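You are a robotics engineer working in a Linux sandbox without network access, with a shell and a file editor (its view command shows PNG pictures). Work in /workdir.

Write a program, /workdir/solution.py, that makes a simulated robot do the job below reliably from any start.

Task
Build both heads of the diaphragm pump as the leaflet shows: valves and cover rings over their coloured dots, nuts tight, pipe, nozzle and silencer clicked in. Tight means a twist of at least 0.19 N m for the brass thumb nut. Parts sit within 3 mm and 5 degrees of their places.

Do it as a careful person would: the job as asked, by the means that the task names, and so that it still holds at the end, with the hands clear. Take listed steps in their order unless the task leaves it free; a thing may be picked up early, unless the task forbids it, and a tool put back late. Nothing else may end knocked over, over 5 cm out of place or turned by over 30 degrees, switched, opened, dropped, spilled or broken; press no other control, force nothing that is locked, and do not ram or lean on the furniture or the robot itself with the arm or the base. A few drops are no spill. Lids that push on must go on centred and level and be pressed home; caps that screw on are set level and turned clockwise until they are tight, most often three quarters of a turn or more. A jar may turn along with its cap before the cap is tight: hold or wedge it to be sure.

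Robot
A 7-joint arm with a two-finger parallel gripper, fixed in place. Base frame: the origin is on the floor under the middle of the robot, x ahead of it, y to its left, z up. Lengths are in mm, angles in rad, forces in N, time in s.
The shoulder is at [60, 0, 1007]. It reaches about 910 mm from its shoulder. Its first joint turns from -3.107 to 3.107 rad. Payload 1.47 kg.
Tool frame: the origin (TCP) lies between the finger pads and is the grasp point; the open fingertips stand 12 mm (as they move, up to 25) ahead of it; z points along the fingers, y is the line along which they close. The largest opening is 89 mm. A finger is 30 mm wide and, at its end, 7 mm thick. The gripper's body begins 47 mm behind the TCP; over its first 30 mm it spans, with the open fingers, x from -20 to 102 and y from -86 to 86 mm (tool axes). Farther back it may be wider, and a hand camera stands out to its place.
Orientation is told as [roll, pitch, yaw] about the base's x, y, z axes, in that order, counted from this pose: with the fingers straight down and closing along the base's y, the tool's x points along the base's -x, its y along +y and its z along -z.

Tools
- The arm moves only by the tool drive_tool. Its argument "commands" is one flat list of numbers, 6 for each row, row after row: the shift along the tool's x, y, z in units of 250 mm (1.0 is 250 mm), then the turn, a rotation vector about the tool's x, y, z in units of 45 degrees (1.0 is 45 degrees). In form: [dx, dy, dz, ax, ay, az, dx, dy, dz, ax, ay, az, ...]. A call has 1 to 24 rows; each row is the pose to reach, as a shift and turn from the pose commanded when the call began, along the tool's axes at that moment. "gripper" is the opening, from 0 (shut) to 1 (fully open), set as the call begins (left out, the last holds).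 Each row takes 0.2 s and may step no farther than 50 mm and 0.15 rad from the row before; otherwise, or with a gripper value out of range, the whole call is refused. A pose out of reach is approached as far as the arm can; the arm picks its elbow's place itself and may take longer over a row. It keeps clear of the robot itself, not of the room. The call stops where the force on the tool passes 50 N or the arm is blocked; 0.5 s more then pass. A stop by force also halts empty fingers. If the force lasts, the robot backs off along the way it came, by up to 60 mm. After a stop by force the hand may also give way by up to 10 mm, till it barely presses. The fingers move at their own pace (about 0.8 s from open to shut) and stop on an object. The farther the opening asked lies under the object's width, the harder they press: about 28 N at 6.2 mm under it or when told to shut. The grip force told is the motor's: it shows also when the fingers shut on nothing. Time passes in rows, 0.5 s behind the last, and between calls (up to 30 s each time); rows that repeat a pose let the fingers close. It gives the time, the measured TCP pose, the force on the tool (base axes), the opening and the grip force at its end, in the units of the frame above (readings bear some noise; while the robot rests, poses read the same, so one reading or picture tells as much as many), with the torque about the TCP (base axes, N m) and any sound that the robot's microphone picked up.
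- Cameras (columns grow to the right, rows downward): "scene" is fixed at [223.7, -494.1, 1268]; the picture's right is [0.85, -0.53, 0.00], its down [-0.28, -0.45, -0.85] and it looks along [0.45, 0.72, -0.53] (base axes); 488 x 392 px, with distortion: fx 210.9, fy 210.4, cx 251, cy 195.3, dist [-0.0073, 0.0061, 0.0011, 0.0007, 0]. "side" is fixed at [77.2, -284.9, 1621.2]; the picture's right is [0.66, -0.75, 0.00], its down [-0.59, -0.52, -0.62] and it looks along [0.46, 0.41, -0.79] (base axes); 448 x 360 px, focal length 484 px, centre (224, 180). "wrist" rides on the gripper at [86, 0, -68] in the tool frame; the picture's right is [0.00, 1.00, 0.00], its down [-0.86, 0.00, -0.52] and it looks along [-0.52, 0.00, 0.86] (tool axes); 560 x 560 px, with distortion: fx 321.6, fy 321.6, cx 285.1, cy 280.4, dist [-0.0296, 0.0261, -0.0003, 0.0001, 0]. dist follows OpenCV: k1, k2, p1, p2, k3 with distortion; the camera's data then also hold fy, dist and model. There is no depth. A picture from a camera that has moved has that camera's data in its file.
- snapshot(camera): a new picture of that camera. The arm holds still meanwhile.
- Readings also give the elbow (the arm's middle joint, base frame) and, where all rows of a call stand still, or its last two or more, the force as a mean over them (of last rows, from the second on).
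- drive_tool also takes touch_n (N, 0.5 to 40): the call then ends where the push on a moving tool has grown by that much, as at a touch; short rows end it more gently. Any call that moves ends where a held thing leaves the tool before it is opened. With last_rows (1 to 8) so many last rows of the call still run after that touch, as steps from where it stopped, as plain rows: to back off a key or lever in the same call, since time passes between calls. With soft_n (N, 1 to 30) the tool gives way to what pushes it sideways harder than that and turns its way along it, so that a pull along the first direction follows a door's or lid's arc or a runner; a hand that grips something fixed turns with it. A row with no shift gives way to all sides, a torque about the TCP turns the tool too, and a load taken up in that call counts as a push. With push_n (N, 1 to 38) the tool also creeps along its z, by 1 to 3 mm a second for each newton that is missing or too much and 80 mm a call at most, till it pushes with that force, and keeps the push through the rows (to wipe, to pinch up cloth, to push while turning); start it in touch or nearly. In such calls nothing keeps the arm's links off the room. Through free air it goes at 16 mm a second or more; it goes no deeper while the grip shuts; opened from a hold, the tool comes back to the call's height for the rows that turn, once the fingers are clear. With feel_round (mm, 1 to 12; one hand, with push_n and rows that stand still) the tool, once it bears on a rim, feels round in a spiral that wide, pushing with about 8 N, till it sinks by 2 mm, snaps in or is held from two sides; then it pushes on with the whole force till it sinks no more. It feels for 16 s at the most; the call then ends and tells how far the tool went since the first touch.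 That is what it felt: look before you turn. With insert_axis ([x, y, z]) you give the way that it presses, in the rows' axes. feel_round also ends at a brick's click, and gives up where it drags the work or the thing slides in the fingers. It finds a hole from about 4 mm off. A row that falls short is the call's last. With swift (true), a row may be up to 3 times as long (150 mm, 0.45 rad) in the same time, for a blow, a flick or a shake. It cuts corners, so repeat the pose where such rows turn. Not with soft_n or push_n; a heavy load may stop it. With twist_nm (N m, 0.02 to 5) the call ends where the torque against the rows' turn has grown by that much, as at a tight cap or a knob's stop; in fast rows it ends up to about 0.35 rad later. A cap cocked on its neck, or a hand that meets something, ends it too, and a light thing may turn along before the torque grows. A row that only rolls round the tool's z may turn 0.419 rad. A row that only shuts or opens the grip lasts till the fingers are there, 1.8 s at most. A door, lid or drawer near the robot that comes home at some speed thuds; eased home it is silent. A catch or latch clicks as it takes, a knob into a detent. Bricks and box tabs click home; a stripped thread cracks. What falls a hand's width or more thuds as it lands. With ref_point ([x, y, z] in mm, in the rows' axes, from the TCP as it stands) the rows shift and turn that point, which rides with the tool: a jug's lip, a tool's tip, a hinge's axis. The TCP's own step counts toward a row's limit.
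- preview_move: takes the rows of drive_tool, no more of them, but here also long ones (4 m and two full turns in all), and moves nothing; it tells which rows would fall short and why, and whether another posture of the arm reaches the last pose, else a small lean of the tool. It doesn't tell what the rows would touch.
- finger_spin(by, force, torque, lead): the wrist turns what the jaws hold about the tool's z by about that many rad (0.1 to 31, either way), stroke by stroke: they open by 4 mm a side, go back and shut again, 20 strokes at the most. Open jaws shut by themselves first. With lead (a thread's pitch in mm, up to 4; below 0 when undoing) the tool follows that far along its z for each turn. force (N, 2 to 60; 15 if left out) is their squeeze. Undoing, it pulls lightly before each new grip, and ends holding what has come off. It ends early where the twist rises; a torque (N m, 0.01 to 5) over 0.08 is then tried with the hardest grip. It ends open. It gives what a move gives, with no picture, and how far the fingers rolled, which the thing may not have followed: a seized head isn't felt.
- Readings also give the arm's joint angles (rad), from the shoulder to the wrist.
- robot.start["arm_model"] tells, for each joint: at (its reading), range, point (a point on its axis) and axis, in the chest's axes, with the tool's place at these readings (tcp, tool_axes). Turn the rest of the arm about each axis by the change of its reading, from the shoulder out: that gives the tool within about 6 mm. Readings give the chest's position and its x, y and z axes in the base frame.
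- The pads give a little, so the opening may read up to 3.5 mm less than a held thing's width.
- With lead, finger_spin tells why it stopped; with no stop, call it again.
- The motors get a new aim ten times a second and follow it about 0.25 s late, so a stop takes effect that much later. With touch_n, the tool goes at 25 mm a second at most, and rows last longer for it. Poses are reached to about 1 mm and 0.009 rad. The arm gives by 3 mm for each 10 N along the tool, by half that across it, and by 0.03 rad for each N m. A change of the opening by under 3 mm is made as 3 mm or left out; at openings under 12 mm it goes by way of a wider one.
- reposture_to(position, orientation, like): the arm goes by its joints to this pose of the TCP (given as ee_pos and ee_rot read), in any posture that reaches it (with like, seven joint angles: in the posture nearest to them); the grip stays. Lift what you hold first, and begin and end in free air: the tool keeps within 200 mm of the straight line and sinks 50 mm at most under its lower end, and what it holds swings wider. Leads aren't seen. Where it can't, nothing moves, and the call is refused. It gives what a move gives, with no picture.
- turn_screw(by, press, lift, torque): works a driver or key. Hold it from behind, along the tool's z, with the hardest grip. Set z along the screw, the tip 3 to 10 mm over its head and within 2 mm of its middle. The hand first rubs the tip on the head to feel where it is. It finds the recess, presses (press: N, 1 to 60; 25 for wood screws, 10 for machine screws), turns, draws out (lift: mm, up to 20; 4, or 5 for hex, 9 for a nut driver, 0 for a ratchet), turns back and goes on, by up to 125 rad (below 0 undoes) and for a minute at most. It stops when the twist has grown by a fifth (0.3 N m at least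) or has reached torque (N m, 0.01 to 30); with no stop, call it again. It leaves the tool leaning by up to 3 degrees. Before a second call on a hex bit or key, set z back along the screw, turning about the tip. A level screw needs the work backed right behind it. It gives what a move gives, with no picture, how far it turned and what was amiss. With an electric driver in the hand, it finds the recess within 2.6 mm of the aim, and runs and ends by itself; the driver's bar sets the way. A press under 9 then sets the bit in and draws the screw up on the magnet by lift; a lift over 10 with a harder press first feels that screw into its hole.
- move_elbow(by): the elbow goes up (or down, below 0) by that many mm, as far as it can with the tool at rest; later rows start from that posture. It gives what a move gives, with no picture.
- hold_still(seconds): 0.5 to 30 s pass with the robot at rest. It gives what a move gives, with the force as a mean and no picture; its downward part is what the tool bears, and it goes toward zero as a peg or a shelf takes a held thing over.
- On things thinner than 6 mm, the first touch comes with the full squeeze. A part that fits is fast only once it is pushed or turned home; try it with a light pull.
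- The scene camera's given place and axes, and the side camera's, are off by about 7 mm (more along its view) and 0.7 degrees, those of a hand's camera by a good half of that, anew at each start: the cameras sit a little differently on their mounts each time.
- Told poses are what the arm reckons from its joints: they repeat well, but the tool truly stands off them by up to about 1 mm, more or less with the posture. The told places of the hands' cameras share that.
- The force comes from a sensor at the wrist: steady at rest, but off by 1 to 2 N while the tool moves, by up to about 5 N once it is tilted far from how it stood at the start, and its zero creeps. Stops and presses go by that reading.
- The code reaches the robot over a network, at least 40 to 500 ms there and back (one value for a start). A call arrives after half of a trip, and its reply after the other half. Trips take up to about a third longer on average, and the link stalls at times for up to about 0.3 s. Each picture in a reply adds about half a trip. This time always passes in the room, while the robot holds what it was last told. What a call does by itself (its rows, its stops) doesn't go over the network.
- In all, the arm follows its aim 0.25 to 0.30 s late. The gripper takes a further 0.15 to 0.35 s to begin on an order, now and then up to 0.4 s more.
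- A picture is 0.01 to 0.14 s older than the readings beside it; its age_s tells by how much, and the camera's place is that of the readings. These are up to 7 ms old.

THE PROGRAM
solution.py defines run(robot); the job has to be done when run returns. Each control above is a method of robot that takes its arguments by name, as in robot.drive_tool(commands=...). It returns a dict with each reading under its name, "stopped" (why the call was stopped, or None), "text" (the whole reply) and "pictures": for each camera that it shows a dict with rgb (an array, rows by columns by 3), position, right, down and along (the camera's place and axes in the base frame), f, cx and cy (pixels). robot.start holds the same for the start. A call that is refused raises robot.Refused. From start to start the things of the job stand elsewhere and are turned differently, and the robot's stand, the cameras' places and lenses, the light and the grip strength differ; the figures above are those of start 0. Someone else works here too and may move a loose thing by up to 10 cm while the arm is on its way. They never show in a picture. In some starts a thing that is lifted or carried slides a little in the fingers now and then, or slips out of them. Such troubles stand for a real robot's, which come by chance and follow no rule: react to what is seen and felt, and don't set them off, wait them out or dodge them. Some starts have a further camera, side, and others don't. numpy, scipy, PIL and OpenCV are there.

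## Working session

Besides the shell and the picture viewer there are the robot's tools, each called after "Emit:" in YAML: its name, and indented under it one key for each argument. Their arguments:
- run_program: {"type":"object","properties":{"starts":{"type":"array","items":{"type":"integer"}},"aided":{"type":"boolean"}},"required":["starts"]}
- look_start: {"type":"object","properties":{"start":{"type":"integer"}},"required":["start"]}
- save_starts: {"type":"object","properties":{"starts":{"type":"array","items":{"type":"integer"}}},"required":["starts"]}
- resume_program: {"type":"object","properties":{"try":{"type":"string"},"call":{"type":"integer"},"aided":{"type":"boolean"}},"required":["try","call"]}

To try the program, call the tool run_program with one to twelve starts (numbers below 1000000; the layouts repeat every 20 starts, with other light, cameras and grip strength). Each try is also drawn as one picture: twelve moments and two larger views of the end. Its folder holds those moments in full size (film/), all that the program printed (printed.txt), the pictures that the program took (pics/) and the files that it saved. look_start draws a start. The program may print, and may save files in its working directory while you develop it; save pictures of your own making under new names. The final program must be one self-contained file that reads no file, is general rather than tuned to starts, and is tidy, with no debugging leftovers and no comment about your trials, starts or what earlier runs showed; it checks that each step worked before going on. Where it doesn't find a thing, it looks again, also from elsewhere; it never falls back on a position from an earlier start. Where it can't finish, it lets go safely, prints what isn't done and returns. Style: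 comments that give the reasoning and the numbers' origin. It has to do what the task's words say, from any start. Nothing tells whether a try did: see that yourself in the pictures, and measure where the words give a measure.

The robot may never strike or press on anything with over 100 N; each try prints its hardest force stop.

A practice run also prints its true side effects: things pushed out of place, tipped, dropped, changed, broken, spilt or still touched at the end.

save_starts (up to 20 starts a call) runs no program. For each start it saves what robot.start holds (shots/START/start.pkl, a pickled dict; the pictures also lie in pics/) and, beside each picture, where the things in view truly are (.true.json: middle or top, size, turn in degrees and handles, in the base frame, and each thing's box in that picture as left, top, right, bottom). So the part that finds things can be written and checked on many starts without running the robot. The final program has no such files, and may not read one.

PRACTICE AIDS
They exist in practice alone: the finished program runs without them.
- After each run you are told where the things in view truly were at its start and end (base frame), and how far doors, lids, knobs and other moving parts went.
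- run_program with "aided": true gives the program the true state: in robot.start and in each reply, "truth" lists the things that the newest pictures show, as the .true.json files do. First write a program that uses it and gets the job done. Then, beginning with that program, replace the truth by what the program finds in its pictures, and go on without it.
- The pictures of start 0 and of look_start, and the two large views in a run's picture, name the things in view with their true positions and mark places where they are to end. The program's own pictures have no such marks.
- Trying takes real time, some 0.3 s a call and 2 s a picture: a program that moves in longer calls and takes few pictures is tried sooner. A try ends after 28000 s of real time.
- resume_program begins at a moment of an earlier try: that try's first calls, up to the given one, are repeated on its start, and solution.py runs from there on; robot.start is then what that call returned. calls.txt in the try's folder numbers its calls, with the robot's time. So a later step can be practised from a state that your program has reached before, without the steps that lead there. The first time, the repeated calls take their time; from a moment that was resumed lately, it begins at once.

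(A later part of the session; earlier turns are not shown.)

```bash
cd /workdir && cat src/10_geometry.py src/20_kit.py
```

```text
from functools import cached_property, lru_cache
from itertools import islice, product
from operator import itemgetter

import cv2
import numpy as np
from scipy.spatial.transform import Rotation

PI = np.pi


# ---------------------------------------------------------------------------
# Poses (4 x 4 matrices; mm and rad)
# ---------------------------------------------------------------------------

def pose_of(position, rotation):
    pose = np.eye(4)
    pose[:3, :3], pose[:3, 3] = rotation, position
    return pose


def frame(x=0.0, y=0.0, z=0.0, yaw=0.0):
    """An upright frame."""
    return pose_of((x, y, z), Rotation.from_euler("z", yaw).as_matrix())


def twist(step):
    """A shift and a rotation vector, six numbers, as a pose."""
    return pose_of(step[:3], Rotation.from_rotvec(step[3:]).as_matrix())


def tilted(about_x, about_y=0.0):
    return pose_of((0, 0, 0), Rotation.from_euler("xy", [about_x, about_y]).as_matrix())


def inverse(pose):
    return pose_of(-pose[:3, :3].T @ pose[:3, 3], pose[:3, :3].T)


def apply(pose, points):
    return np.asarray(points, float) @ pose[:3, :3].T + pose[:3, 3]


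def raised(pose, height):
    return frame(z=height) @ pose


def at_height(pose, z):
    return raised(pose, z - pose[2, 3])


def yaw_of(pose):
    return np.arctan2(pose[1, 0], pose[0, 0])


def lean_of(pose):
    """The angle between a frame's z and the vertical."""
    return np.arccos(np.clip(pose[2, 2], -1, 1))


def apart(a, b):
    """The level distance between two poses."""
    return np.linalg.norm(a[:2, 3] - b[:2, 3])


def wrap(angle):
    return (angle + PI) % (2 * PI) - PI


def unit(vectors):
    return vectors / np.maximum(np.linalg.norm(vectors, axis=-1, keepdims=True), 1e-9)


# ---------------------------------------------------------------------------
# Shapes: edges to match with a picture, and solids that hide or obstruct
# ---------------------------------------------------------------------------
# An edge is (points, tangents, radius). With a radius it is one side of a
# tube's outline, which moves round the tube with the viewpoint.

def ring(x, y, z, radius):
    count = int(16 + 3.2 * radius)
    angle = (np.arange(count) + 0.5) * 2 * PI / count
    c, s = np.cos(angle), np.sin(angle)
    return [(np.c_[x + radius * c, y + radius * s, np.full(count, z)],
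             np.c_[-s, c, 0 * c], np.zeros(count))]


def line(a, b, radius=0.0, spacing=2.5):
    a, b = np.array(a, float), np.array(b, float)
    count = max(3, int(np.linalg.norm(b - a) / spacing))
    share = (np.arange(count)[:, None] + 0.5) / count
    return [(a + (b - a) * share, np.tile(unit(b - a), (count, 1)), np.full(count, radius))]


def tube(a, b, radius, spacing=1.5):
    return line(a, b, radius, spacing) + line(b, a, radius, spacing)


def rectangle(half_x, half_y, z, corner):
    """The four straight sides of a rectangle with rounded corners."""
    x, y = half_x - corner, half_y - corner
    return [edge for s in (-1, 1)
            for edge in line((-x, s * half_y, z), (x, s * half_y, z))
            + line((s * half_x, -y, z), (s * half_x, y, z))]


def box(low, high):
    return [(False, np.array(low, float), np.array(high, float))]


def post(x, y, bottom, top, radius):
    return [(True, np.array([x - radius, y - radius, bottom], float),
             np.array([x + radius, y + radius, top], float))]


def surface(is_round, low, high, spacing):
    axes = [np.linspace(a, b, int(np.ceil((b - a) / spacing)) + 1) for a, b in zip(low, high)]
    grid = np.stack(np.meshgrid(*axes), axis=-1).reshape(-1, 3)
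    grid = grid[np.any((grid == low) | (grid == high), axis=1)]
    if is_round:
        middle = (low + high)[:2] / 2
        out = grid[:, :2] - middle
        grid[:, :2] = middle + unit(out) * np.abs(out).max(axis=1, keepdims=True)
    return grid


class Shape:
    def __init__(self, edges, solids):
        self.edges = edges
        self.points, self.tangents, self.radii = (
            np.concatenate([edge[i] for edge in edges or ring(0, 0, 0, 0)]) for i in range(3))
        self.solids = solids
        bounds = np.array([corner for _, *corners in solids for corner in corners])
        self.top, self.corners = bounds[:, 2].max(), np.array(list(product(*zip(bounds.min(0), bounds.max(0)))))

    @cached_property
    def skin(self):
        """Points on the solids, 5 mm apart at the most."""
        return np.concatenate([surface(*solid, 5) for solid in self.solids])

    def joined(self, other, offset):
        """This shape with another one added, shifted by offset."""
        return Shape(self.edges + [(other.points + offset, other.tangents, other.radii)],
                     self.solids + [(is_round, low + offset, high + offset) for is_round, low, high in other.solids])

    def outline(self, eye):
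        """The edge points as seen from eye (in the shape's own frame)."""
        toward = eye - self.points
        toward -= self.tangents * np.sum(toward * self.tangents, axis=1, keepdims=True)
        sine = self.radii[:, None] / np.linalg.norm(toward, axis=1, keepdims=True)
        toward = unit(toward)
        across = np.cross(self.tangents, toward) * np.sqrt(np.maximum(1 - sine ** 2, 0))
        return self.points + self.radii[:, None] * (toward * sine + across)

    def hides(self, points, eye, grow):
        """Whether the sight lines from points to eye cross a solid, grown by some mm."""
        ray = eye - points
        ray = np.where(np.abs(ray) < 1e-9, 1e-9, ray)
        hidden = np.zeros(len(points), bool)
        for is_round, low, high in self.solids:
            first, second = (low - grow - points) / ray, (high + grow - points) / ray
            enter = np.minimum(first, second).max(axis=1)
            leave = np.maximum(first, second).min(axis=1)
            if is_round:
                offset = points[:, :2] - (low + high)[:2] / 2
                radius = (high[0] - low[0]) / 2 + grow
                a, b = np.sum(ray[:, :2] ** 2, axis=1), np.sum(offset * ray[:, :2], axis=1)
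                root = np.sqrt(np.maximum(b * b - a * (np.sum(offset ** 2, axis=1) - radius ** 2), 0))
                enter, leave = np.maximum(enter, (-b - root) / a), np.minimum(leave, (root - b) / a)
            hidden |= np.minimum(leave, 1) > np.maximum(enter, 0)
        return hidden

    def distances(self, points, limit):
        """How near the points (in the shape's frame) come to each solid, up to limit; below 0 is inside."""
        least, most = points.min(axis=0) - limit, points.max(axis=0) + limit
        nearest = []
        for is_round, low, high in self.solids:
            if np.all(low < most) and np.all(high > least):
                offset = np.abs(points[points[:, 2] < high[2] + limit] - (low + high) / 2)
                out = offset - (high - low) / 2
                if is_round:
                    out = np.c_[np.hypot(offset[:, 0], offset[:, 1]) - (high - low)[0] / 2, out[:, 2]]
                nearest.append(np.min(np.linalg.norm(np.maximum(out, 0), axis=1) + np.minimum(out.max(axis=1), 0)))
        return [distance for distance in nearest if distance < limit]


def clearances(points, obstacles, limit):
    """The distances under limit between the points and the solids of the (shape, pose) pairs."""
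    distances = []
    for shape, pose in obstacles:
        low = points[points[:, 2] < apply(pose, shape.corners)[:, 2].max() + limit]
        distances += shape.distances(apply(inverse(pose), low), limit) if len(low) else []
    return np.array(distances)


def clearance(points, obstacles, limit):
    return clearances(points, obstacles, limit).min(initial=limit)


def lathe(sections, rings):
    """A turned body about z: sections are (bottom, top, radius), rings its round edges as (z, radius)."""
    sides = [edge for bottom, top, radius in sections if top - bottom > 4
             for edge in tube((0, 0, bottom + 1), (0, 0, top - 1), radius)]
    return Shape(sides + [edge for z, radius in rings for edge in ring(0, 0, z, radius)],
                 [solid for section in sections for solid in post(0, 0, *section)])


def ground(x, y, floor, things):
    """The height of the topmost solid at these places, of things that stand upright on floor."""
    heights = np.full(x.shape, float(floor))
    for shape, pose in things:
        local = apply(inverse(pose), np.stack([x, y, heights], axis=-1))[..., :2]
        for _, low, high in shape.solids if lean_of(pose) < 0.05 else ():
            inside = np.all((local > low[:2]) & (local < high[:2]), axis=-1)
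            heights[inside] = np.maximum(heights[inside], pose[2, 3] + high[2])
    return heights


class Pattern:
    """A thing's colours from above, in percent of the bench's, as measured in survey pictures.

    patches are rounded boxes, painted in order. They are matched at height
    over the bench, on a grid of cell mm, through yaws up to period (0 for a
    round thing). weights are those of brightness, red-green and yellow-blue.
    """

    def __init__(self, patches, height, cell, period, weights=(1, 1, 1), border=8):
        self.patches, self.height, self.cell, self.period = patches, height, cell, period
        self.weights, self.border = weights, border
        self.radius = max(np.hypot(abs(x) + half_x, abs(y) + half_y) + radius
                          for x, y, half_x, half_y, radius, _ in patches)

    def paint(self, x, y):
        """The colours at these places, and which of them lie within the border."""
        colours, window = np.full(x.shape + (3,), 100.0), np.zeros(x.shape, bool)
        for middle_x, middle_y, half_x, half_y, radius, colour in self.patches:
            distance = np.hypot(np.maximum(abs(x - middle_x) - half_x, 0), np.maximum(abs(y - middle_y) - half_y, 0))
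            colours[distance <= radius] = colour
            window |= distance <= radius + self.border
        return colours, window


def patch(x, y, half_x, half_y, colour):
    return [(x, y, half_x, half_y, 0, colour)]


def spot(x, y, radius, colour):
    return [(x, y, 0, 0, radius, colour)]


def shifted(patches, offset):
    return [(x + offset[0], y + offset[1], *rest) for x, y, *rest in patches]


# ---------------------------------------------------------------------------
# The kit. Sizes were measured by fitting these shapes to close pictures.
# ---------------------------------------------------------------------------

BENCH_Z = 720.0                 # first guess; the calibration measures it
DECK = 66.2                     # the crankcase's top face over the bench
STUD_TOP = 128.0
HEAD_X, STUD_Y, PORT_X = 55.0, 35.5, 14.0
BLOCK_H, COVER_H, TRAY_H = 24.0, 28.0, 17.0
SIDES = (-1, 1)

# The crankcase's frame: origin on the bench under the middle of the deck,
# x to the right as one faces the name plate, y toward the motor.
CASE = Shape(
    rectangle(88, 46, DECK, 9)
    + [edge for s in SIDES for radius in (5, 11) for edge in ring(s * HEAD_X, 0, DECK, radius)]
    + [edge for s in SIDES for t in SIDES
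       for edge in tube((s * HEAD_X, t * STUD_Y, DECK + 4), (s * HEAD_X, t * STUD_Y, STUD_TOP - 2), 2.8, 3)],
    box((-88, -46, 0), (88, 46, DECK)) + box((-37, 46, 0), (37, 146, 78)) + box((-22, 66, 70), (22, 116, 97))
    + [solid for s in SIDES for t in SIDES for solid in post(s * HEAD_X, t * STUD_Y, DECK, STUD_TOP, 2.8)])
CASE_PATCHES = (patch(0, 0, 88, 46, (90, 90, 93)) + patch(0, 84, 34, 38, (52, 68, 90))
                + patch(0, 133, 30, 11, (55, 55, 57)) + patch(0, 90, 18, 18, (68, 72, 78))
                + spot(-HEAD_X, 0, 11, (120, 120, 120)) + spot(HEAD_X, 0, 11, (120, 120, 120)))

TRAY = Shape(rectangle(90, 56, TRAY_H, 6), box((-90, -56, 0), (90, 56, TRAY_H)))
TRAY_PATCHES = patch(0, 0, 90, 56, (122, 123, 123))

# The leaflet is only an obstacle: an A3 sheet that leans back at 61 degrees.
# Its pattern is its pale lower margin, with bare bench in front and at both ends.
LEAFLET = Shape([edge for a, b in (((-210, 0), (210, 0)), ((-210, 0), (-210, 297)), ((210, 0), (210, 297)))
                 for edge in line((*a, 0), (*b, 0), spacing=8)], box((-210, 0, -150), (210, 297, 0)))
LEAFLET_LEAN = twist([0, 0, 0, np.radians(61), 0, 0])
LEAFLET_PATTERN = Pattern(patch(0, 0, 290, 16, (100, 100, 100)) + patch(0, 8, 210, 8, (150, 147, 138)),
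                          height=5, cell=5, period=2 * PI, border=0)


class Kind:
    """A sort of part. Its origin is the middle of the face that it rests on when fitted.

    patches are its colours when upright, pattern its looks on the bench, and
    period the turn after which it looks the same (0 if it is round).
    An upright part is gripped across its width, with the fingertips at one of
    the heights tips. A fallen one is gripped at one of the holds: a point, the
    axis along which the fingers close (0 for x, 2 for z) and the width there.
    rests are the tilts about x at which it can be let go so that it stays
    upright, on its side and upside down. marks are points that look red (1) or green (-1).
    """

    def __init__(self, name, shape, patches, pattern, period, width, tips, holds, rests, marks=()):
        self.name, self.shape, self.patches, self.pattern, self.period = name, shape, patches, pattern, period
        self.width, self.tips, self.holds, self.rests, self.marks = width, tips, holds, rests, marks
        low, high = shape.skin.min(axis=0), shape.skin.max(axis=0)
        self.below = max(-low[2], 0)            # how far a stem reaches under the origin
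        self.middle = (low + high) / 2
        self.radius = np.linalg.norm(shape.skin - self.middle, axis=1).max()
        self.is_plate = width > 50


# Let go at a slight tilt, a stubby part settles by itself; the valve would topple only at 0.6.
STUBBY_RESTS = ((0, 0.2), (PI / 2, PI / 2 + 0.2), (PI,))


def plate(name, height, rings, patches, period, marks=()):
    """rings are the round edges of its ports and hollows, as (x, z, radius)."""
    corners = [(s * 24, t * 40) for s in SIDES for t in SIDES]
    shape = Shape(rectangle(28, 44, height, 4) + rectangle(28, 44, 0, 4)
                  + [edge for corner in corners for edge in tube((*corner, 3), (*corner, height - 3), 4, 2.5)]
                  + [edge for s in SIDES for z in (0, height) for edge in ring(0, s * STUD_Y, z, 3.5)]
                  + [edge for x, z, radius in rings for edge in ring(x, 0, z, radius)],
                  box((-28, -44, 0), (28, 44, height)))
    holds = ([((0, y, height / 2), 0, 56) for y in (0, -30, 30)]
             + [((x, y, height / 2), 2, height) for x in (-16, 16) for y in (0, -30, 30)])
    return Kind(name, shape, patches, Pattern(patches, height, 3, period), period, 56, (5, 13, 21), holds,
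                ((0,), (PI / 2,), (PI,)), marks)


def ports(colour):
    return spot(-PORT_X, 0, 7.5, colour) + spot(PORT_X, 0, 7.5, colour)


def cover(name, colour):
    """Its green ring is on -x, its red ring on +x."""
    patches = (patch(0, 0, 28, 44, colour) + spot(-PORT_X, 0, 12, (80, 135, 100))
               + spot(PORT_X, 0, 12, (165, 90, 95)) + ports(0.7 * np.array(colour)))
    rings = [(s * PORT_X, z, radius) for s in SIDES for z, radius in ((COVER_H, 8), (COVER_H, 12), (0, 8))]
    marks = [(ring(s * PORT_X, 0, COVER_H, 10)[0][0], s) for s in SIDES]
    return plate(name, COVER_H, rings, patches, 2 * PI, marks)


def valve(name, colour):
    """Its shiny top may look white, and the yellow tape may lie under it: only red and green count."""
    shape = lathe([(0.4, 19, 7), (19, 20, 6.25)],
                  [(20, 3.55), (20, 6.25), (19, 7), (10.5, 7), (8.8, 7), (0.4, 7), (0.4, 5)])
    patches = spot(0, 0, 7.5, colour)
    holds = [((0, 0, z), 0, 14) for z in (10, 5, 14.5, 17)] + [((0, 0, 10), 2, 20)]
    return Kind(name, shape, patches, Pattern(patches, 14, 2, 0, (0.15, 1.3, 0.2)), 0, 14, (12, 14), holds,
                STUBBY_RESTS, [(ring(0, 0, 17, 5.5)[0][0], np.sign(colour[0] - colour[1]))])


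def diaphragm():
    """Let go at a tilt of up to 1.4, it drops onto its rim and stem."""
    shape = lathe([(-12, 0, 4), (0, 2, 23), (2, 10.6, 13), (10.6, 11.6, 12.2)],
                  [(-12, 4), (0, 23.1), (2, 23.1), (10.6, 13.1), (11.6, 12.2)])
    black = spot(0, 0, 23, (55, 54, 54))
    return Kind("diaphragm", shape, black + spot(0, 0, 13, (134, 131, 126)), Pattern(black, 10, 3, 0), 0, 26, (3.5,),
                [((0, 0, 7), 0, 26), ((0, 0, 1), 0, 46)], ((0,), (1.2, 1.3), (PI,)))


def nut():
    shape = lathe([(0, 5, 10), (5, 14.9, 12.3)], [(14.9, 3.3), (14.9, 12), (5, 12.3), (0, 10), (0, 3.3)])
    patches = spot(0, 0, 12.5, (152, 125, 67)) + spot(0, 0, 3.5, (90, 75, 45))
    holds = [((0, 0, z), 0, 24.6) for z in (10, 7, 13)] + [((0, 0, 7.5), 2, 15)]
    return Kind("thumb nut", shape, patches, Pattern(patches, 13, 2, 0, (0.5, 1, 1)), 0, 24.6, (4, 7), holds,
                STUBBY_RESTS)


# The pipe, the nozzle and the silencer have the same push-in stem and collar.
PLUG = lathe([(-12.6, 0, 7), (0, 8.3, 10)], [(-12.6, 6.5), (-6.5, 7), (0, 10), (8.3, 10)])


def pipe():
    """It lies on its collars and its bar, at a tilt of 1.75."""
    shape = Shape(tube((-26, 0, 34.4), (26, 0, 34.4), 5.9), box((-44, -4.2, 30.2), (44, 4.2, 38.6)))
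    for s in SIDES:
        leg = Shape(tube((0, 0, 10), (0, 0, 20), 5.9), post(0, 0, 8.3, 34, 5.9))
        shape = shape.joined(PLUG.joined(leg, np.zeros(3)), np.array([s * 41, 0, 0]))
    copper = (125, 85, 55)
    lying = patch(0, 20, 47, 6, copper) + patch(-41, -3, 7, 23, copper) + patch(41, -3, 7, 23, copper)
    holds = [((s * 41, 0, 6.5), 0, 20) for s in SIDES] + [((0, 0, 34.4), 2, 11.8)]
    return Kind("pipe", shape, patch(0, 0, 47, 7, copper), Pattern(lying, 10, 3, 2 * PI, (0.15, 1, 1)), PI, 11.8,
                (23.5,), holds, ((0,), (1.75,)))


def nozzle():
    """It lies on its collar and its tip, at a tilt of 1.75."""
    shape = PLUG.joined(lathe([(8.3, 33.5, 5.5)], [(33.5, 3.1)]), np.zeros(3))
    green = (44, 77, 49)
    holds = [((0, 0, 6.5), 0, 20), ((0, 0, 16), 0, 12), ((0, 0, 26), 0, 12), ((0, 0, 10.5), 2, 46)]
    return Kind("nozzle", shape, spot(0, 0, 10, green), Pattern(patch(0, 0, 22, 7, green), 10, 2, PI, (0.15, 1.3, 0.2)),
                0, 12, (10.5,), holds, ((0,), (1.75,)))


def silencer():
    shape = PLUG.joined(lathe([(9, 42.5, 10.8)], [(42.5, 10.6)]), np.zeros(3))
    holds = [((0, 0, z), 0, 21.6) for z in (15, 25, 35)] + [((0, 0, 15), 2, 55)]
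    return Kind("silencer", shape, spot(0, 0, 11, (66, 36, 36)),
                Pattern(patch(0, 0, 26, 10, (110, 55, 55)), 14, 3, PI, (0.15, 1.3, 0.2)),
                0, 22, (20,), holds, ((0,), (PI / 2,), (PI,)))


BLOCK = plate("valve block", BLOCK_H, [(-PORT_X, BLOCK_H, 7.3), (PORT_X, BLOCK_H, 7.3), (0, 0, 24)],
              patch(0, 0, 28, 44, (180, 169, 144)) + ports((113, 105, 88)), PI)
GREEN_VALVE, RED_VALVE = valve("green valve", (70, 118, 80)), valve("red valve", (140, 75, 72))
BLUE_COVER, SILVER_COVER = cover("blue cover", (46, 78, 129)), cover("silver cover", (148, 147, 146))
DIAPHRAGM, NUT, PIPE, NOZZLE, SILENCER = diaphragm(), nut(), pipe(), nozzle(), silencer()
PLUGS = (PIPE, NOZZLE, SILENCER)

# The tray's pockets hold these parts upright by their stems.
POCKETS = [(DIAPHRAGM, -62, 28), (DIAPHRAGM, 2, 28), (NOZZLE, 62, 28), (SILENCER, -62, -27), (PIPE, 21, -27)]


class Seat:
    """Where a part belongs, in the crankcase's frame.

    entry is how far over its seat the part first meets its stud or hole, and
    rest how far over it stands till it is screwed or pressed home. guides are
    the fitted parts that have its hole (none: the crankcase has it).
    """

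    def __init__(self, kind, x, y, z, entry, guides=(), rest=0.0):
        self.kind, self.entry, self.guides, self.rest = kind, entry, guides, rest
        self.offset, self.pose = np.array([x, y, z], float), frame(x, y, z)


def leaflet_steps():
    """The leaflet's steps in order; the seats within a step may be filled in any order.

    The dots on the crankcase read green, red, green, red from the left.
    """
    block_top = DECK + BLOCK_H
    cover_top = block_top + COVER_H
    diaphragms = [Seat(DIAPHRAGM, s * HEAD_X, 0, DECK, DIAPHRAGM.below) for s in SIDES]
    blocks = [Seat(BLOCK, s * HEAD_X, 0, DECK, STUD_TOP - DECK) for s in SIDES]
    valves = [Seat(kind, block.offset[0] + x, 0, block_top - 9.5, 9.5, [block])
              for block in blocks for kind, x in ((GREEN_VALVE, -PORT_X), (RED_VALVE, PORT_X))]
    covers = [Seat(kind, s * HEAD_X, 0, block_top, STUD_TOP - block_top)
              for s, kind in zip(SIDES, (BLUE_COVER, SILVER_COVER))]
    nuts = [Seat(NUT, s * HEAD_X, t * STUD_Y, cover_top, STUD_TOP - cover_top, rest=5.5)
            for s in SIDES for t in SIDES]
    pipe = [Seat(PIPE, 0, 0, cover_top, PIPE.below, covers, rest=2)]
    ends = [Seat(kind, s * (HEAD_X + PORT_X), 0, cover_top, kind.below, [under], rest)
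            for s, kind, under, rest in zip(SIDES, (NOZZLE, SILENCER), covers, (7, 3))]
    return [diaphragms, blocks, valves, covers, nuts, pipe, ends]
```

```bash
cd /workdir && cat src/30_vision.py src/35_finding.py
```

```text
# ---------------------------------------------------------------------------
# Fitting shapes to pictures
# ---------------------------------------------------------------------------

# The wrist camera's told place and axes in the tool frame, from comparing
# told camera poses with told tool poses.
MOUNT = pose_of((86.55, 0.0, -67.5), np.array(
    [[0, 1, 0], [-0.85568, 0, -0.5175], [-0.5175, 0, 0.85568]]).T)


class View:
    """A wrist picture, with the tool's pose and the hand's opening at that moment."""

    def __init__(self, picture, gap, correction):
        self.rgb = picture["rgb"].astype(np.float32)
        # The square root evens out edges in shadow and edges in light.
        self.tones = 20 * np.sqrt(self.rgb + 8)
        axes = np.column_stack([picture["right"], picture["down"], picture["along"]])
        self.told = pose_of(picture["position"], Rotation.from_matrix(axes).as_matrix())
        self.tool = self.told @ inverse(MOUNT)
        self.camera = self.told @ correction
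        self.gap = gap
        self.focal = np.array([picture["f"], picture.get("fy", picture["f"])])
        self.centre = np.array([picture["cx"], picture["cy"]]) - 0.5
        self.lens = np.array(picture.get("dist", np.zeros(5)), float)

    @property
    def eye(self):
        return self.camera[:3, 3]

    def project(self, points):
        local = (points - self.eye) @ self.camera[:3, :3]
        depth = np.maximum(local[..., 2], 1e-3)
        x, y = np.clip(local[..., 0] / depth, -2, 2), np.clip(local[..., 1] / depth, -2, 2)
        k1, k2, p1, p2, k3 = self.lens
        r2 = x * x + y * y
        radial = 1 + r2 * (k1 + r2 * (k2 + r2 * k3))
        return self.centre + self.focal * np.stack(
            [x * radial + 2 * p1 * x * y + p2 * (r2 + 2 * x * x),
             y * radial + 2 * p2 * x * y + p1 * (r2 + 2 * y * y)], axis=-1)

    def on_plane(self, pixels, z):
        """Where the rays through these pixels meet the level plane at z."""
        normal = (np.array(pixels, float).reshape(-1, 1, 2) - self.centre) / self.focal
        flat = cv2.undistortPoints(normal, np.eye(3), self.lens).reshape(-1, 2)
        rays = np.c_[flat, np.ones(len(flat))] @ self.camera[:3, :3].T
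        return self.eye + rays * ((z - self.eye[2]) / np.minimum(rays[:, 2], -1e-3))[:, None]

    def shows(self, points, others=()):
        """Whether points are in the frame and hidden neither by the hand nor by others."""
        pixels = self.project(points)
        seen = np.all((pixels > 5) & (pixels < np.array(self.rgb.shape[1::-1]) - 6), axis=1)
        for shape, pose in [(hand_shape(round(self.gap)), self.tool), *others]:
            back = inverse(pose)
            seen &= ~shape.hides(apply(back, points), apply(back, self.eye), 0.8)
        return seen

    def edges_of(self, shape, pose, others=()):
        """The shape's visible edge points, their pixels and the edges' normals in the picture."""
        eye = apply(inverse(pose), self.eye)
        local = shape.outline(eye)
        points = apply(pose, local)
        seen = ~shape.hides(local, eye, -0.4) & self.shows(points, others)
        points, tangents = points[seen], shape.tangents[seen] @ pose[:3, :3].T
        pixels = self.project(points)
        along = unit(self.project(points + 0.2 * tangents) - pixels)
        return points, pixels, along[:, ::-1] * [1, -1]

    def find_edges(self, pixels, normals, reach):
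        """Along each normal: the offset (px) and the strength of the likeliest edge."""
        steps = np.arange(-reach - 1.5, reach + 1.51, 0.5)
        spots = pixels[:, None] + steps[:, None] * normals[:, None]
        along = (normals[:, ::-1] * [1, -1])[:, None]
        profile = sum(sample(self.tones, spots + side * along) for side in (-1, 0, 1)) / 3
        slope = np.sqrt(np.mean((profile[:, 2:] - profile[:, :-2]) ** 2, axis=2))
        middle, steps = slope[:, 1:-1], steps[2:-2]
        is_peak = (middle >= slope[:, :-2]) & (middle > slope[:, 2:])
        merit = is_peak * np.sqrt(middle) * np.exp(-0.5 * (steps / (0.8 * reach)) ** 2)
        rows, best = np.arange(len(pixels)), merit.argmax(axis=1)
        before, peak, after = (slope[rows, best + i] for i in range(3))
        fine = 0.25 * (before - after) / np.minimum(before - 2 * peak + after, -1e-6)
        return steps[best] + np.clip(fine, -0.5, 0.5), np.where(merit[rows, best] > 0, peak, 0)

    def matches(self, shape, pose, others, reach):
        """Points, their misses (px), their weights and the misses' slope by position."""
        points, pixels, normals = self.edges_of(shape, pose, others)
        if len(points) == 0:
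            return points, np.zeros(0), np.zeros(0), points
        miss, strength = self.find_edges(pixels, normals, reach)
        slope = np.column_stack([np.sum((self.project(points + 0.01 * axis) - pixels) * normals, axis=1)
                                 for axis in np.eye(3)]) / 0.01
        # The cameras' grain makes slopes of up to about 3.
        return points, miss, np.clip((strength - 3) / 5, 0, 1), slope


def sample(image, pixels, method=cv2.INTER_CUBIC):
    pixels = pixels.astype(np.float32)
    return cv2.remap(image, pixels[..., 0], pixels[..., 1], method, borderMode=cv2.BORDER_REPLICATE)


def motion_slope(points, slope, pivot):
    """The misses' slope by a shift and turn along the axes of the frame pivot."""
    axes = pivot[:3, :3]
    return np.c_[slope @ axes, np.cross(points - pivot[:3, 3], slope) @ axes]


def solve_robustly(slopes, misses, weights, scale, stiffness, pull):
    """The step that best explains the misses; those beyond scale (px) fade out (Cauchy)."""
    step = np.zeros(slopes.shape[1])
    for round_ in range(6):
        fade = weights / (1 + ((misses - slopes @ step) / (scale * (3 if round_ == 0 else 1))) ** 2)
        normal = slopes.T @ (slopes * fade[:, None]) + np.diag(stiffness)
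        step = np.linalg.solve(normal, slopes.T @ (fade * misses) - stiffness * pull)
    return step


class Fit:
    """A shape's pose, refined from a guess on the edges in some views.

    spread is how far the guess may be off (three shifts, three turns) along
    the axes of pivot, a frame given in the shape's own. share is the part of
    the visible edge that lies on an edge of the pictures in the end.
    """

    def __init__(self, views, shape, guess, spread, others=(), pivot=np.eye(4), reaches=(5, 3, 2, 1.5)):
        def matches(reach):
            return map(np.concatenate, zip(*(view.matches(shape, self.pose, others, reach) for view in views)))

        stiffness = 1 / np.maximum(spread, 1e-5) ** 2
        self.pose, self.step = guess, np.zeros(6)
        for reach in reaches:
            points, miss, weight, slope = matches(reach)
            self.step += solve_robustly(motion_slope(points, slope, self.pose @ pivot), miss, weight,
                                        max(0.5, reach / 3), stiffness, self.step)
            self.pose = guess @ pivot @ twist(self.step) @ inverse(pivot)
        _, miss, weight, _ = matches(2)
        self.count = len(miss)
        self.share = np.sum(weight * (np.abs(miss) < 0.9)) / max(len(miss), 12)


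def calibrate(views, shape, pose, correction, height_spread):
    """The camera's correction and the pump's pose that suit all the views at once, and the share of edges found.

    The views keep the cameras so found.
    """
    # Expected errors: the mount 4 mm (more along its view) and 0.4 degrees;
    # the crankcase stands level; each told pose is good to 0.15 mm.
    spread = np.r_[4, 4, 10, np.full(3, 0.008), 20, 20, height_spread, 0.002, 0.002, 0.2, np.full(3 * len(views), 0.15)]
    total = np.zeros(len(spread))
    for reach in (9, 7, 5, 4, 3, 2, 2, 1.5):
        slopes, misses, weights = [], [], []
        for i, view in enumerate(views):
            view.camera = frame(*total[12 + 3 * i:15 + 3 * i]) @ view.told @ correction @ twist(total[:6])
            points, miss, weight, slope = view.matches(shape, pose @ twist(total[6:12]), (), reach)
            block = np.zeros((len(miss), len(spread)))
            block[:, :6] = -motion_slope(points, slope, view.camera)
            block[:, 6:12] = motion_slope(points, slope, pose @ twist(total[6:12]))
            block[:, 12 + 3 * i:15 + 3 * i] = -slope
            slopes.append(block), misses.append(miss), weights.append(weight)
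        miss, weight = np.concatenate(misses), np.concatenate(weights)
        total += solve_robustly(np.vstack(slopes), miss, weight, max(0.5, reach / 3), spread ** -2, total)
    share = np.mean(weight * (np.abs(miss) < 0.9))
    return correction @ twist(total[:6]), pose @ twist(total[6:12]), share


# ---------------------------------------------------------------------------
# Finding things: colour patterns matched with a top view made of several pictures
# ---------------------------------------------------------------------------

MAP_LOW, MAP_HIGH = np.array([120.0, -600.0]), np.array([1000.0, 740.0])      # all that the arm can reach


def shade_and_hue(tones, weights):
    """Log colours as brightness, red-green and yellow-blue."""
    mix = np.array([[1 / 3, 1 / 3, 1 / 3], [1, -1, 0], [0.5, 0.5, -1]]) * np.array(weights)[:, None]
    return (tones @ mix.T).astype(np.float32)


def bench_tone(views):
    """The log colour of the bench: the commonest one above the fingers, found by mean shift."""
    tones = np.concatenate([np.log(view.rgb[:400:6, ::6].reshape(-1, 3) + 8) for view in views])
    mode = np.median(tones, axis=0)
    for _ in range(4):
        distance = np.linalg.norm(shade_and_hue(tones - mode, (0.3, 1, 1)), axis=1)
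        mode = np.median(tones[distance < np.percentile(distance, 30)], axis=0)
    return mode


def top_view(views, bench, pattern, others, supports):
    """Log colours over the bench's, on a grid at the pattern's height over the bench and the supports.

    Only what lies at that height shows alike in all the pictures, so their
    median keeps it and blurs the rest.
    """
    cell = pattern.cell
    x, y = np.meshgrid(*(np.arange(low, high, cell) for low, high in zip(MAP_LOW, MAP_HIGH)))
    grid = np.stack([x, y, ground(x, y, bench, supports) + pattern.height], axis=-1)
    coarse = grid[::int(8 / cell), ::int(8 / cell)]
    layers = []
    for view in views:
        pixels = view.project(grid)
        seen = view.shows(coarse.reshape(-1, 3), others).reshape(coarse.shape[:2]).astype(np.uint8)
        seen = cv2.resize(cv2.erode(seen, np.ones((3, 3))), x.shape[::-1], interpolation=cv2.INTER_NEAREST)
        layer = np.log(sample(cv2.GaussianBlur(view.rgb, (0, 0), cell / 4), pixels, cv2.INTER_LINEAR) + 8)
        layer[(seen == 0) | (pixels[..., 1] > 470)] = np.nan
        layers.append(layer)
    layers = np.sort(layers, axis=0)
    count = np.maximum(np.sum(~np.isnan(layers), axis=0, keepdims=True), 1)
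    median = sum(np.take_along_axis(layers, middle, 0)[0] for middle in ((count - 1) // 2, count // 2)) / 2
    return np.nan_to_num(median - bench_tone(views))


def match_pattern(views, pattern, bench, others, supports=()):
    """For each cell of the top view, the pattern's best score (1 is perfect) and its yaw there.

    The score is Dice's, 2 a.b / (a.a + b.b), over the pattern and a border of
    bench round it; the mean brightness is left out.
    """
    cell = pattern.cell
    seen = shade_and_hue(top_view(views, bench, pattern, others, supports), pattern.weights)
    energy = np.sum(seen ** 2, axis=-1)
    half = int((pattern.radius + pattern.border) / cell) + 1
    fine = np.arange(-3 * half - 1, 3 * half + 2) * cell / 3
    x, y = np.meshgrid(fine, fine)
    best, yaws = np.full(energy.shape, -1, np.float32), np.zeros(energy.shape)

    def shrunk(image):
        return cv2.resize(image.astype(np.float32), (2 * half + 1,) * 2, interpolation=cv2.INTER_AREA)

    def summed(image, kernel):
        return cv2.filter2D(image, -1, kernel, borderType=cv2.BORDER_CONSTANT)

    # One step of yaw moves the pattern's farthest corner by two cells.
    for yaw in np.arange(0, pattern.period or 0.01, 2 / half):
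        colours, window = pattern.paint(x * np.cos(yaw) + y * np.sin(yaw), y * np.cos(yaw) - x * np.sin(yaw))
        wanted, window = shade_and_hue(np.log(shrunk(colours) / 100), pattern.weights), shrunk(window)
        wanted[..., 0] -= np.average(wanted[..., 0], weights=window)
        common = sum(summed(seen[..., i], wanted[..., i] * window) for i in range(3))
        score = 2 * common / (summed(energy, window) - summed(seen[..., 0], window) ** 2 / window.sum()
                              + np.sum(wanted ** 2 * window[..., None]))
        yaws[score > best] = yaw
        best = np.maximum(best, score)
    return best, yaws


def peaks(scores, yaws, pattern, bench, least):
    """Scores and poses of the local best matches, the best first."""
    size = 2 * int(min(pattern.radius, 25) / pattern.cell) + 1
    rows, columns = np.nonzero((scores > least) & (scores == cv2.dilate(scores, np.ones((size, size)))))
    found = [(scores[row, column], frame(*MAP_LOW + pattern.cell * np.array([column, row]), bench, yaws[row, column]))
             for row, column in zip(rows, columns)]
    return sorted(found, key=itemgetter(0), reverse=True)


def candidates(views, pattern, bench, least, others=()):
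    return peaks(*match_pattern(views, pattern, bench, others), pattern, bench, least)


def find(views, shape, pattern, bench, others, count):
    """Up to count upright poses where both the colours and the edges suit, the likeliest first."""
    spread = [4, 4, 0, 0, 0, 0.05 if pattern.period else 0]
    free = [(score, pose) for score, pose in candidates(views, pattern, bench, 0.45, others)
            if radius_of(pose) < 900 and clearance(raised(pose, 5)[None, :3, 3], others, 5) == 5]
    rated = []
    for score, pose in free[:16]:
        fit = Fit(views, shape, pose, spread, others, reaches=(4, 3, 2, 1.5))
        # Real things reach a sum of 1.2 (in blurred pictures) to 1.9; cables and tape up to 1.4.
        if score + fit.share > 1.15:
            rated.append((score + fit.share, fit.pose))
    found = []
    for merit, pose in sorted(rated, key=itemgetter(0), reverse=True):
        log("   candidate", pose[:2, 3], np.degrees(wrap(yaw_of(pose))), merit) if len(found) <= count else 0  #DEV
        if all(apart(pose, other) > pattern.radius for other in found):
            found.append(pose)
    return found[:count]


def find_leaflet(views, bench, others):
    """It faces the robot from behind the kit; the foot of a wall, which looks alike, lies farther off."""
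    poses = [pose for _, pose in candidates(views, LEAFLET_PATTERN, bench, 0.6, others)
             if np.cos(yaw_of(pose) + PI / 2 - bearing(pose[:3, 3])) > 0.5 and radius_of(pose) > 450]
    fits = [Fit(views, LEAFLET, pose @ LEAFLET_LEAN, [15, 8, 0, 0, 0, 0.05], others, inverse(LEAFLET_LEAN),
                reaches=(12, 8, 5, 3, 2)) for pose in poses[:8]]
    log("   leaflet", [(f.pose[:2, 3].round(), round(float(f.share), 2)) for f in fits])  #DEV
    return [fit.pose for fit in fits if fit.share > 0.4][:1]


# ---------------------------------------------------------------------------
# Finding how a part lies, whichever way it has fallen
# ---------------------------------------------------------------------------

def edge_maps(view, blur):
    """For eight directions: how near each pixel is to an edge across it; 1 on the edge, fading over blur px."""
    across, down = (cv2.Sobel(view.tones, cv2.CV_32F, *order) for order in ((1, 0), (0, 1)))
    slope = np.sqrt(np.mean((across + 1j * down) ** 2, axis=2))
    # Sobel's weights sum to 8; slopes of 3 are grain.
    edges = cv2.Canny(np.int16(slope.real), np.int16(slope.imag), 8 * 3, 8 * 5, L2gradient=True) > 0
    maps = []
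    for direction in np.arange(8) * PI / 8:
        suits = edges & (np.abs(np.cos(np.angle(slope) - direction)) > np.cos(0.35))
        maps.append(np.exp(-0.5 * (cv2.distanceTransform(np.uint8(~suits), cv2.DIST_L2, 3) / blur) ** 2))
    return np.array(maps)


def resting(kind, attitude):
    """The part in that attitude, touching the plane z = 0 with its middle over the origin."""
    pose = attitude @ frame(*-kind.middle)
    return raised(pose, -apply(pose, kind.shape.skin)[:, 2].min())


def attitudes(kind):
    """A round part may point anywhere; the others lie on one of their faces, or lean a little from it."""
    step = min(0.3, 7 / kind.radius)
    if not kind.period:
        return [frame(yaw=yaw) @ tilted(tilt) for tilt in np.linspace(0, PI, 13)
                for yaw in np.arange(0, 2 * PI, step / max(np.sin(tilt), 0.01))]
    faces = [tilted(tilts[0]) for tilts in kind.rests] + [tilted(0, PI / 2)] * kind.is_plate
    return [frame(yaw=yaw) @ tilted(*lean) @ face for face in faces for yaw in np.arange(0, 2 * PI, step)
            for lean in ((0, 0), (0.3, 0), (-0.3, 0), (0, 0.3), (0, -0.3))]


def rough_poses(views, kind, foot, taken):
    """The poses that put most of the part's edges near the pictures' edges.

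    They lie round foot, a point on its support; it may also have sunk into a
    hole. taken are the middles of other parts, which it must not be mistaken for.
    """
    step = 1.5 + kind.radius / 12
    shifts = step * np.array(list(product(range(-4, 5), range(-4, 5), range(-5, 5))))
    maps = [edge_maps(view, 0.5 * step * view.focal[0] / np.linalg.norm(view.eye - foot)) for view in views]
    offsets = [np.rint(view.project(foot + shifts) - view.project(foot)).astype(int) for view in views]
    rated = []
    for attitude in attitudes(kind):
        pose, total, count = frame(*foot) @ resting(kind, attitude), 0, 0
        for view, nearness, offset in zip(views, maps, offsets):
            _, pixels, normals = view.edges_of(kind.shape, pose)
            direction = np.rint(np.arctan2(normals[:, 1], normals[:, 0]) * 8 / PI).astype(int) % 8
            rows, columns = nearness.shape[1:]
            index = (direction * rows * columns + np.rint(pixels).astype(int) @ (1, columns))[:, None]
            total += nearness.take(index + offset @ (1, columns), mode="clip").sum(axis=0)
            count += len(pixels)
        total *= np.linalg.norm(apply(pose, kind.middle) + shifts[:, None] - taken, axis=2).min(axis=1, initial=9) >= 9
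        rated.append((total.max() / max(count, 1), frame(*shifts[total.argmax()]) @ pose))
    return [pose for _, pose in sorted(rated, key=itemgetter(0), reverse=True)[:16]]


def level_pivot(kind, pose):
    """A level frame at the part's middle, given in the part's own."""
    return inverse(pose) @ frame(*apply(pose, kind.middle), yaw_of(pose))


def locate(views, kind, foot, others, taken):
    """The best fit of the part near foot. A part and its upside-down twin differ only by a few edges, so both are tried."""
    def fitted(pose):
        return Fit(views, kind.shape, pose, [3, 3, 3, 0.2, 0.2, 0.2], others, frame(*kind.middle), (6, 4, 3, 2, 1.5))

    def hits_over_misses(fit):
        return fit.count * (fit.share - 0.6)

    best = max(map(fitted, rough_poses(views, kind, foot, taken)), key=hits_over_misses)
    flipped = fitted(best.pose @ frame(*kind.middle) @ tilted(PI) @ frame(*-kind.middle))
    log("   located", kind.name, [(apply(f.pose, kind.middle), round(np.degrees(lean_of(f.pose))), round(float(f.share), 2), f.count) for f in (best, flipped)])  #DEV
    return max(best, flipped, key=hits_over_misses)


def settled(kind, pose, bench):
    """The pose without a fit's noise: a face that is nearly level is level, and what nearly touches the bench does."""
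    # A round part's x is made level.
    turn = (pose if kind.period else frame(yaw=np.arctan2(pose[0, 2], -pose[1, 2])) @ tilted(lean_of(pose)))[:3, :3]
    up = max([*turn.T, *-turn.T], key=itemgetter(2))
    if up[2] > np.cos(0.1):
        turn = Rotation.from_rotvec(np.cross(up, (0, 0, 1))).as_matrix() @ turn
    pose = pose_of(apply(pose, kind.middle) - turn @ kind.middle, turn)
    gap = foot_of(kind, pose)[2] - bench
    return raised(pose, -gap) if gap < 2.5 else pose


def foot_of(kind, pose):
    """The point under the part's middle that is as low as its lowest."""
    return np.r_[apply(pose, kind.middle)[:2], apply(pose, kind.shape.skin)[:, 2].min()]


def colours_suit(views, kind, pose):
    """Whether the part's red marks look red and its green marks green, taken together."""
    redness = 0
    for points, sign in kind.marks:
        for view in views:
            colours = sample(view.rgb, view.project(apply(pose, points))[None], cv2.INTER_LINEAR)
            redness += sign * np.mean(shade_and_hue(np.log(colours + 8), (1, 1, 1))[..., 1])
    return redness >= 0
```

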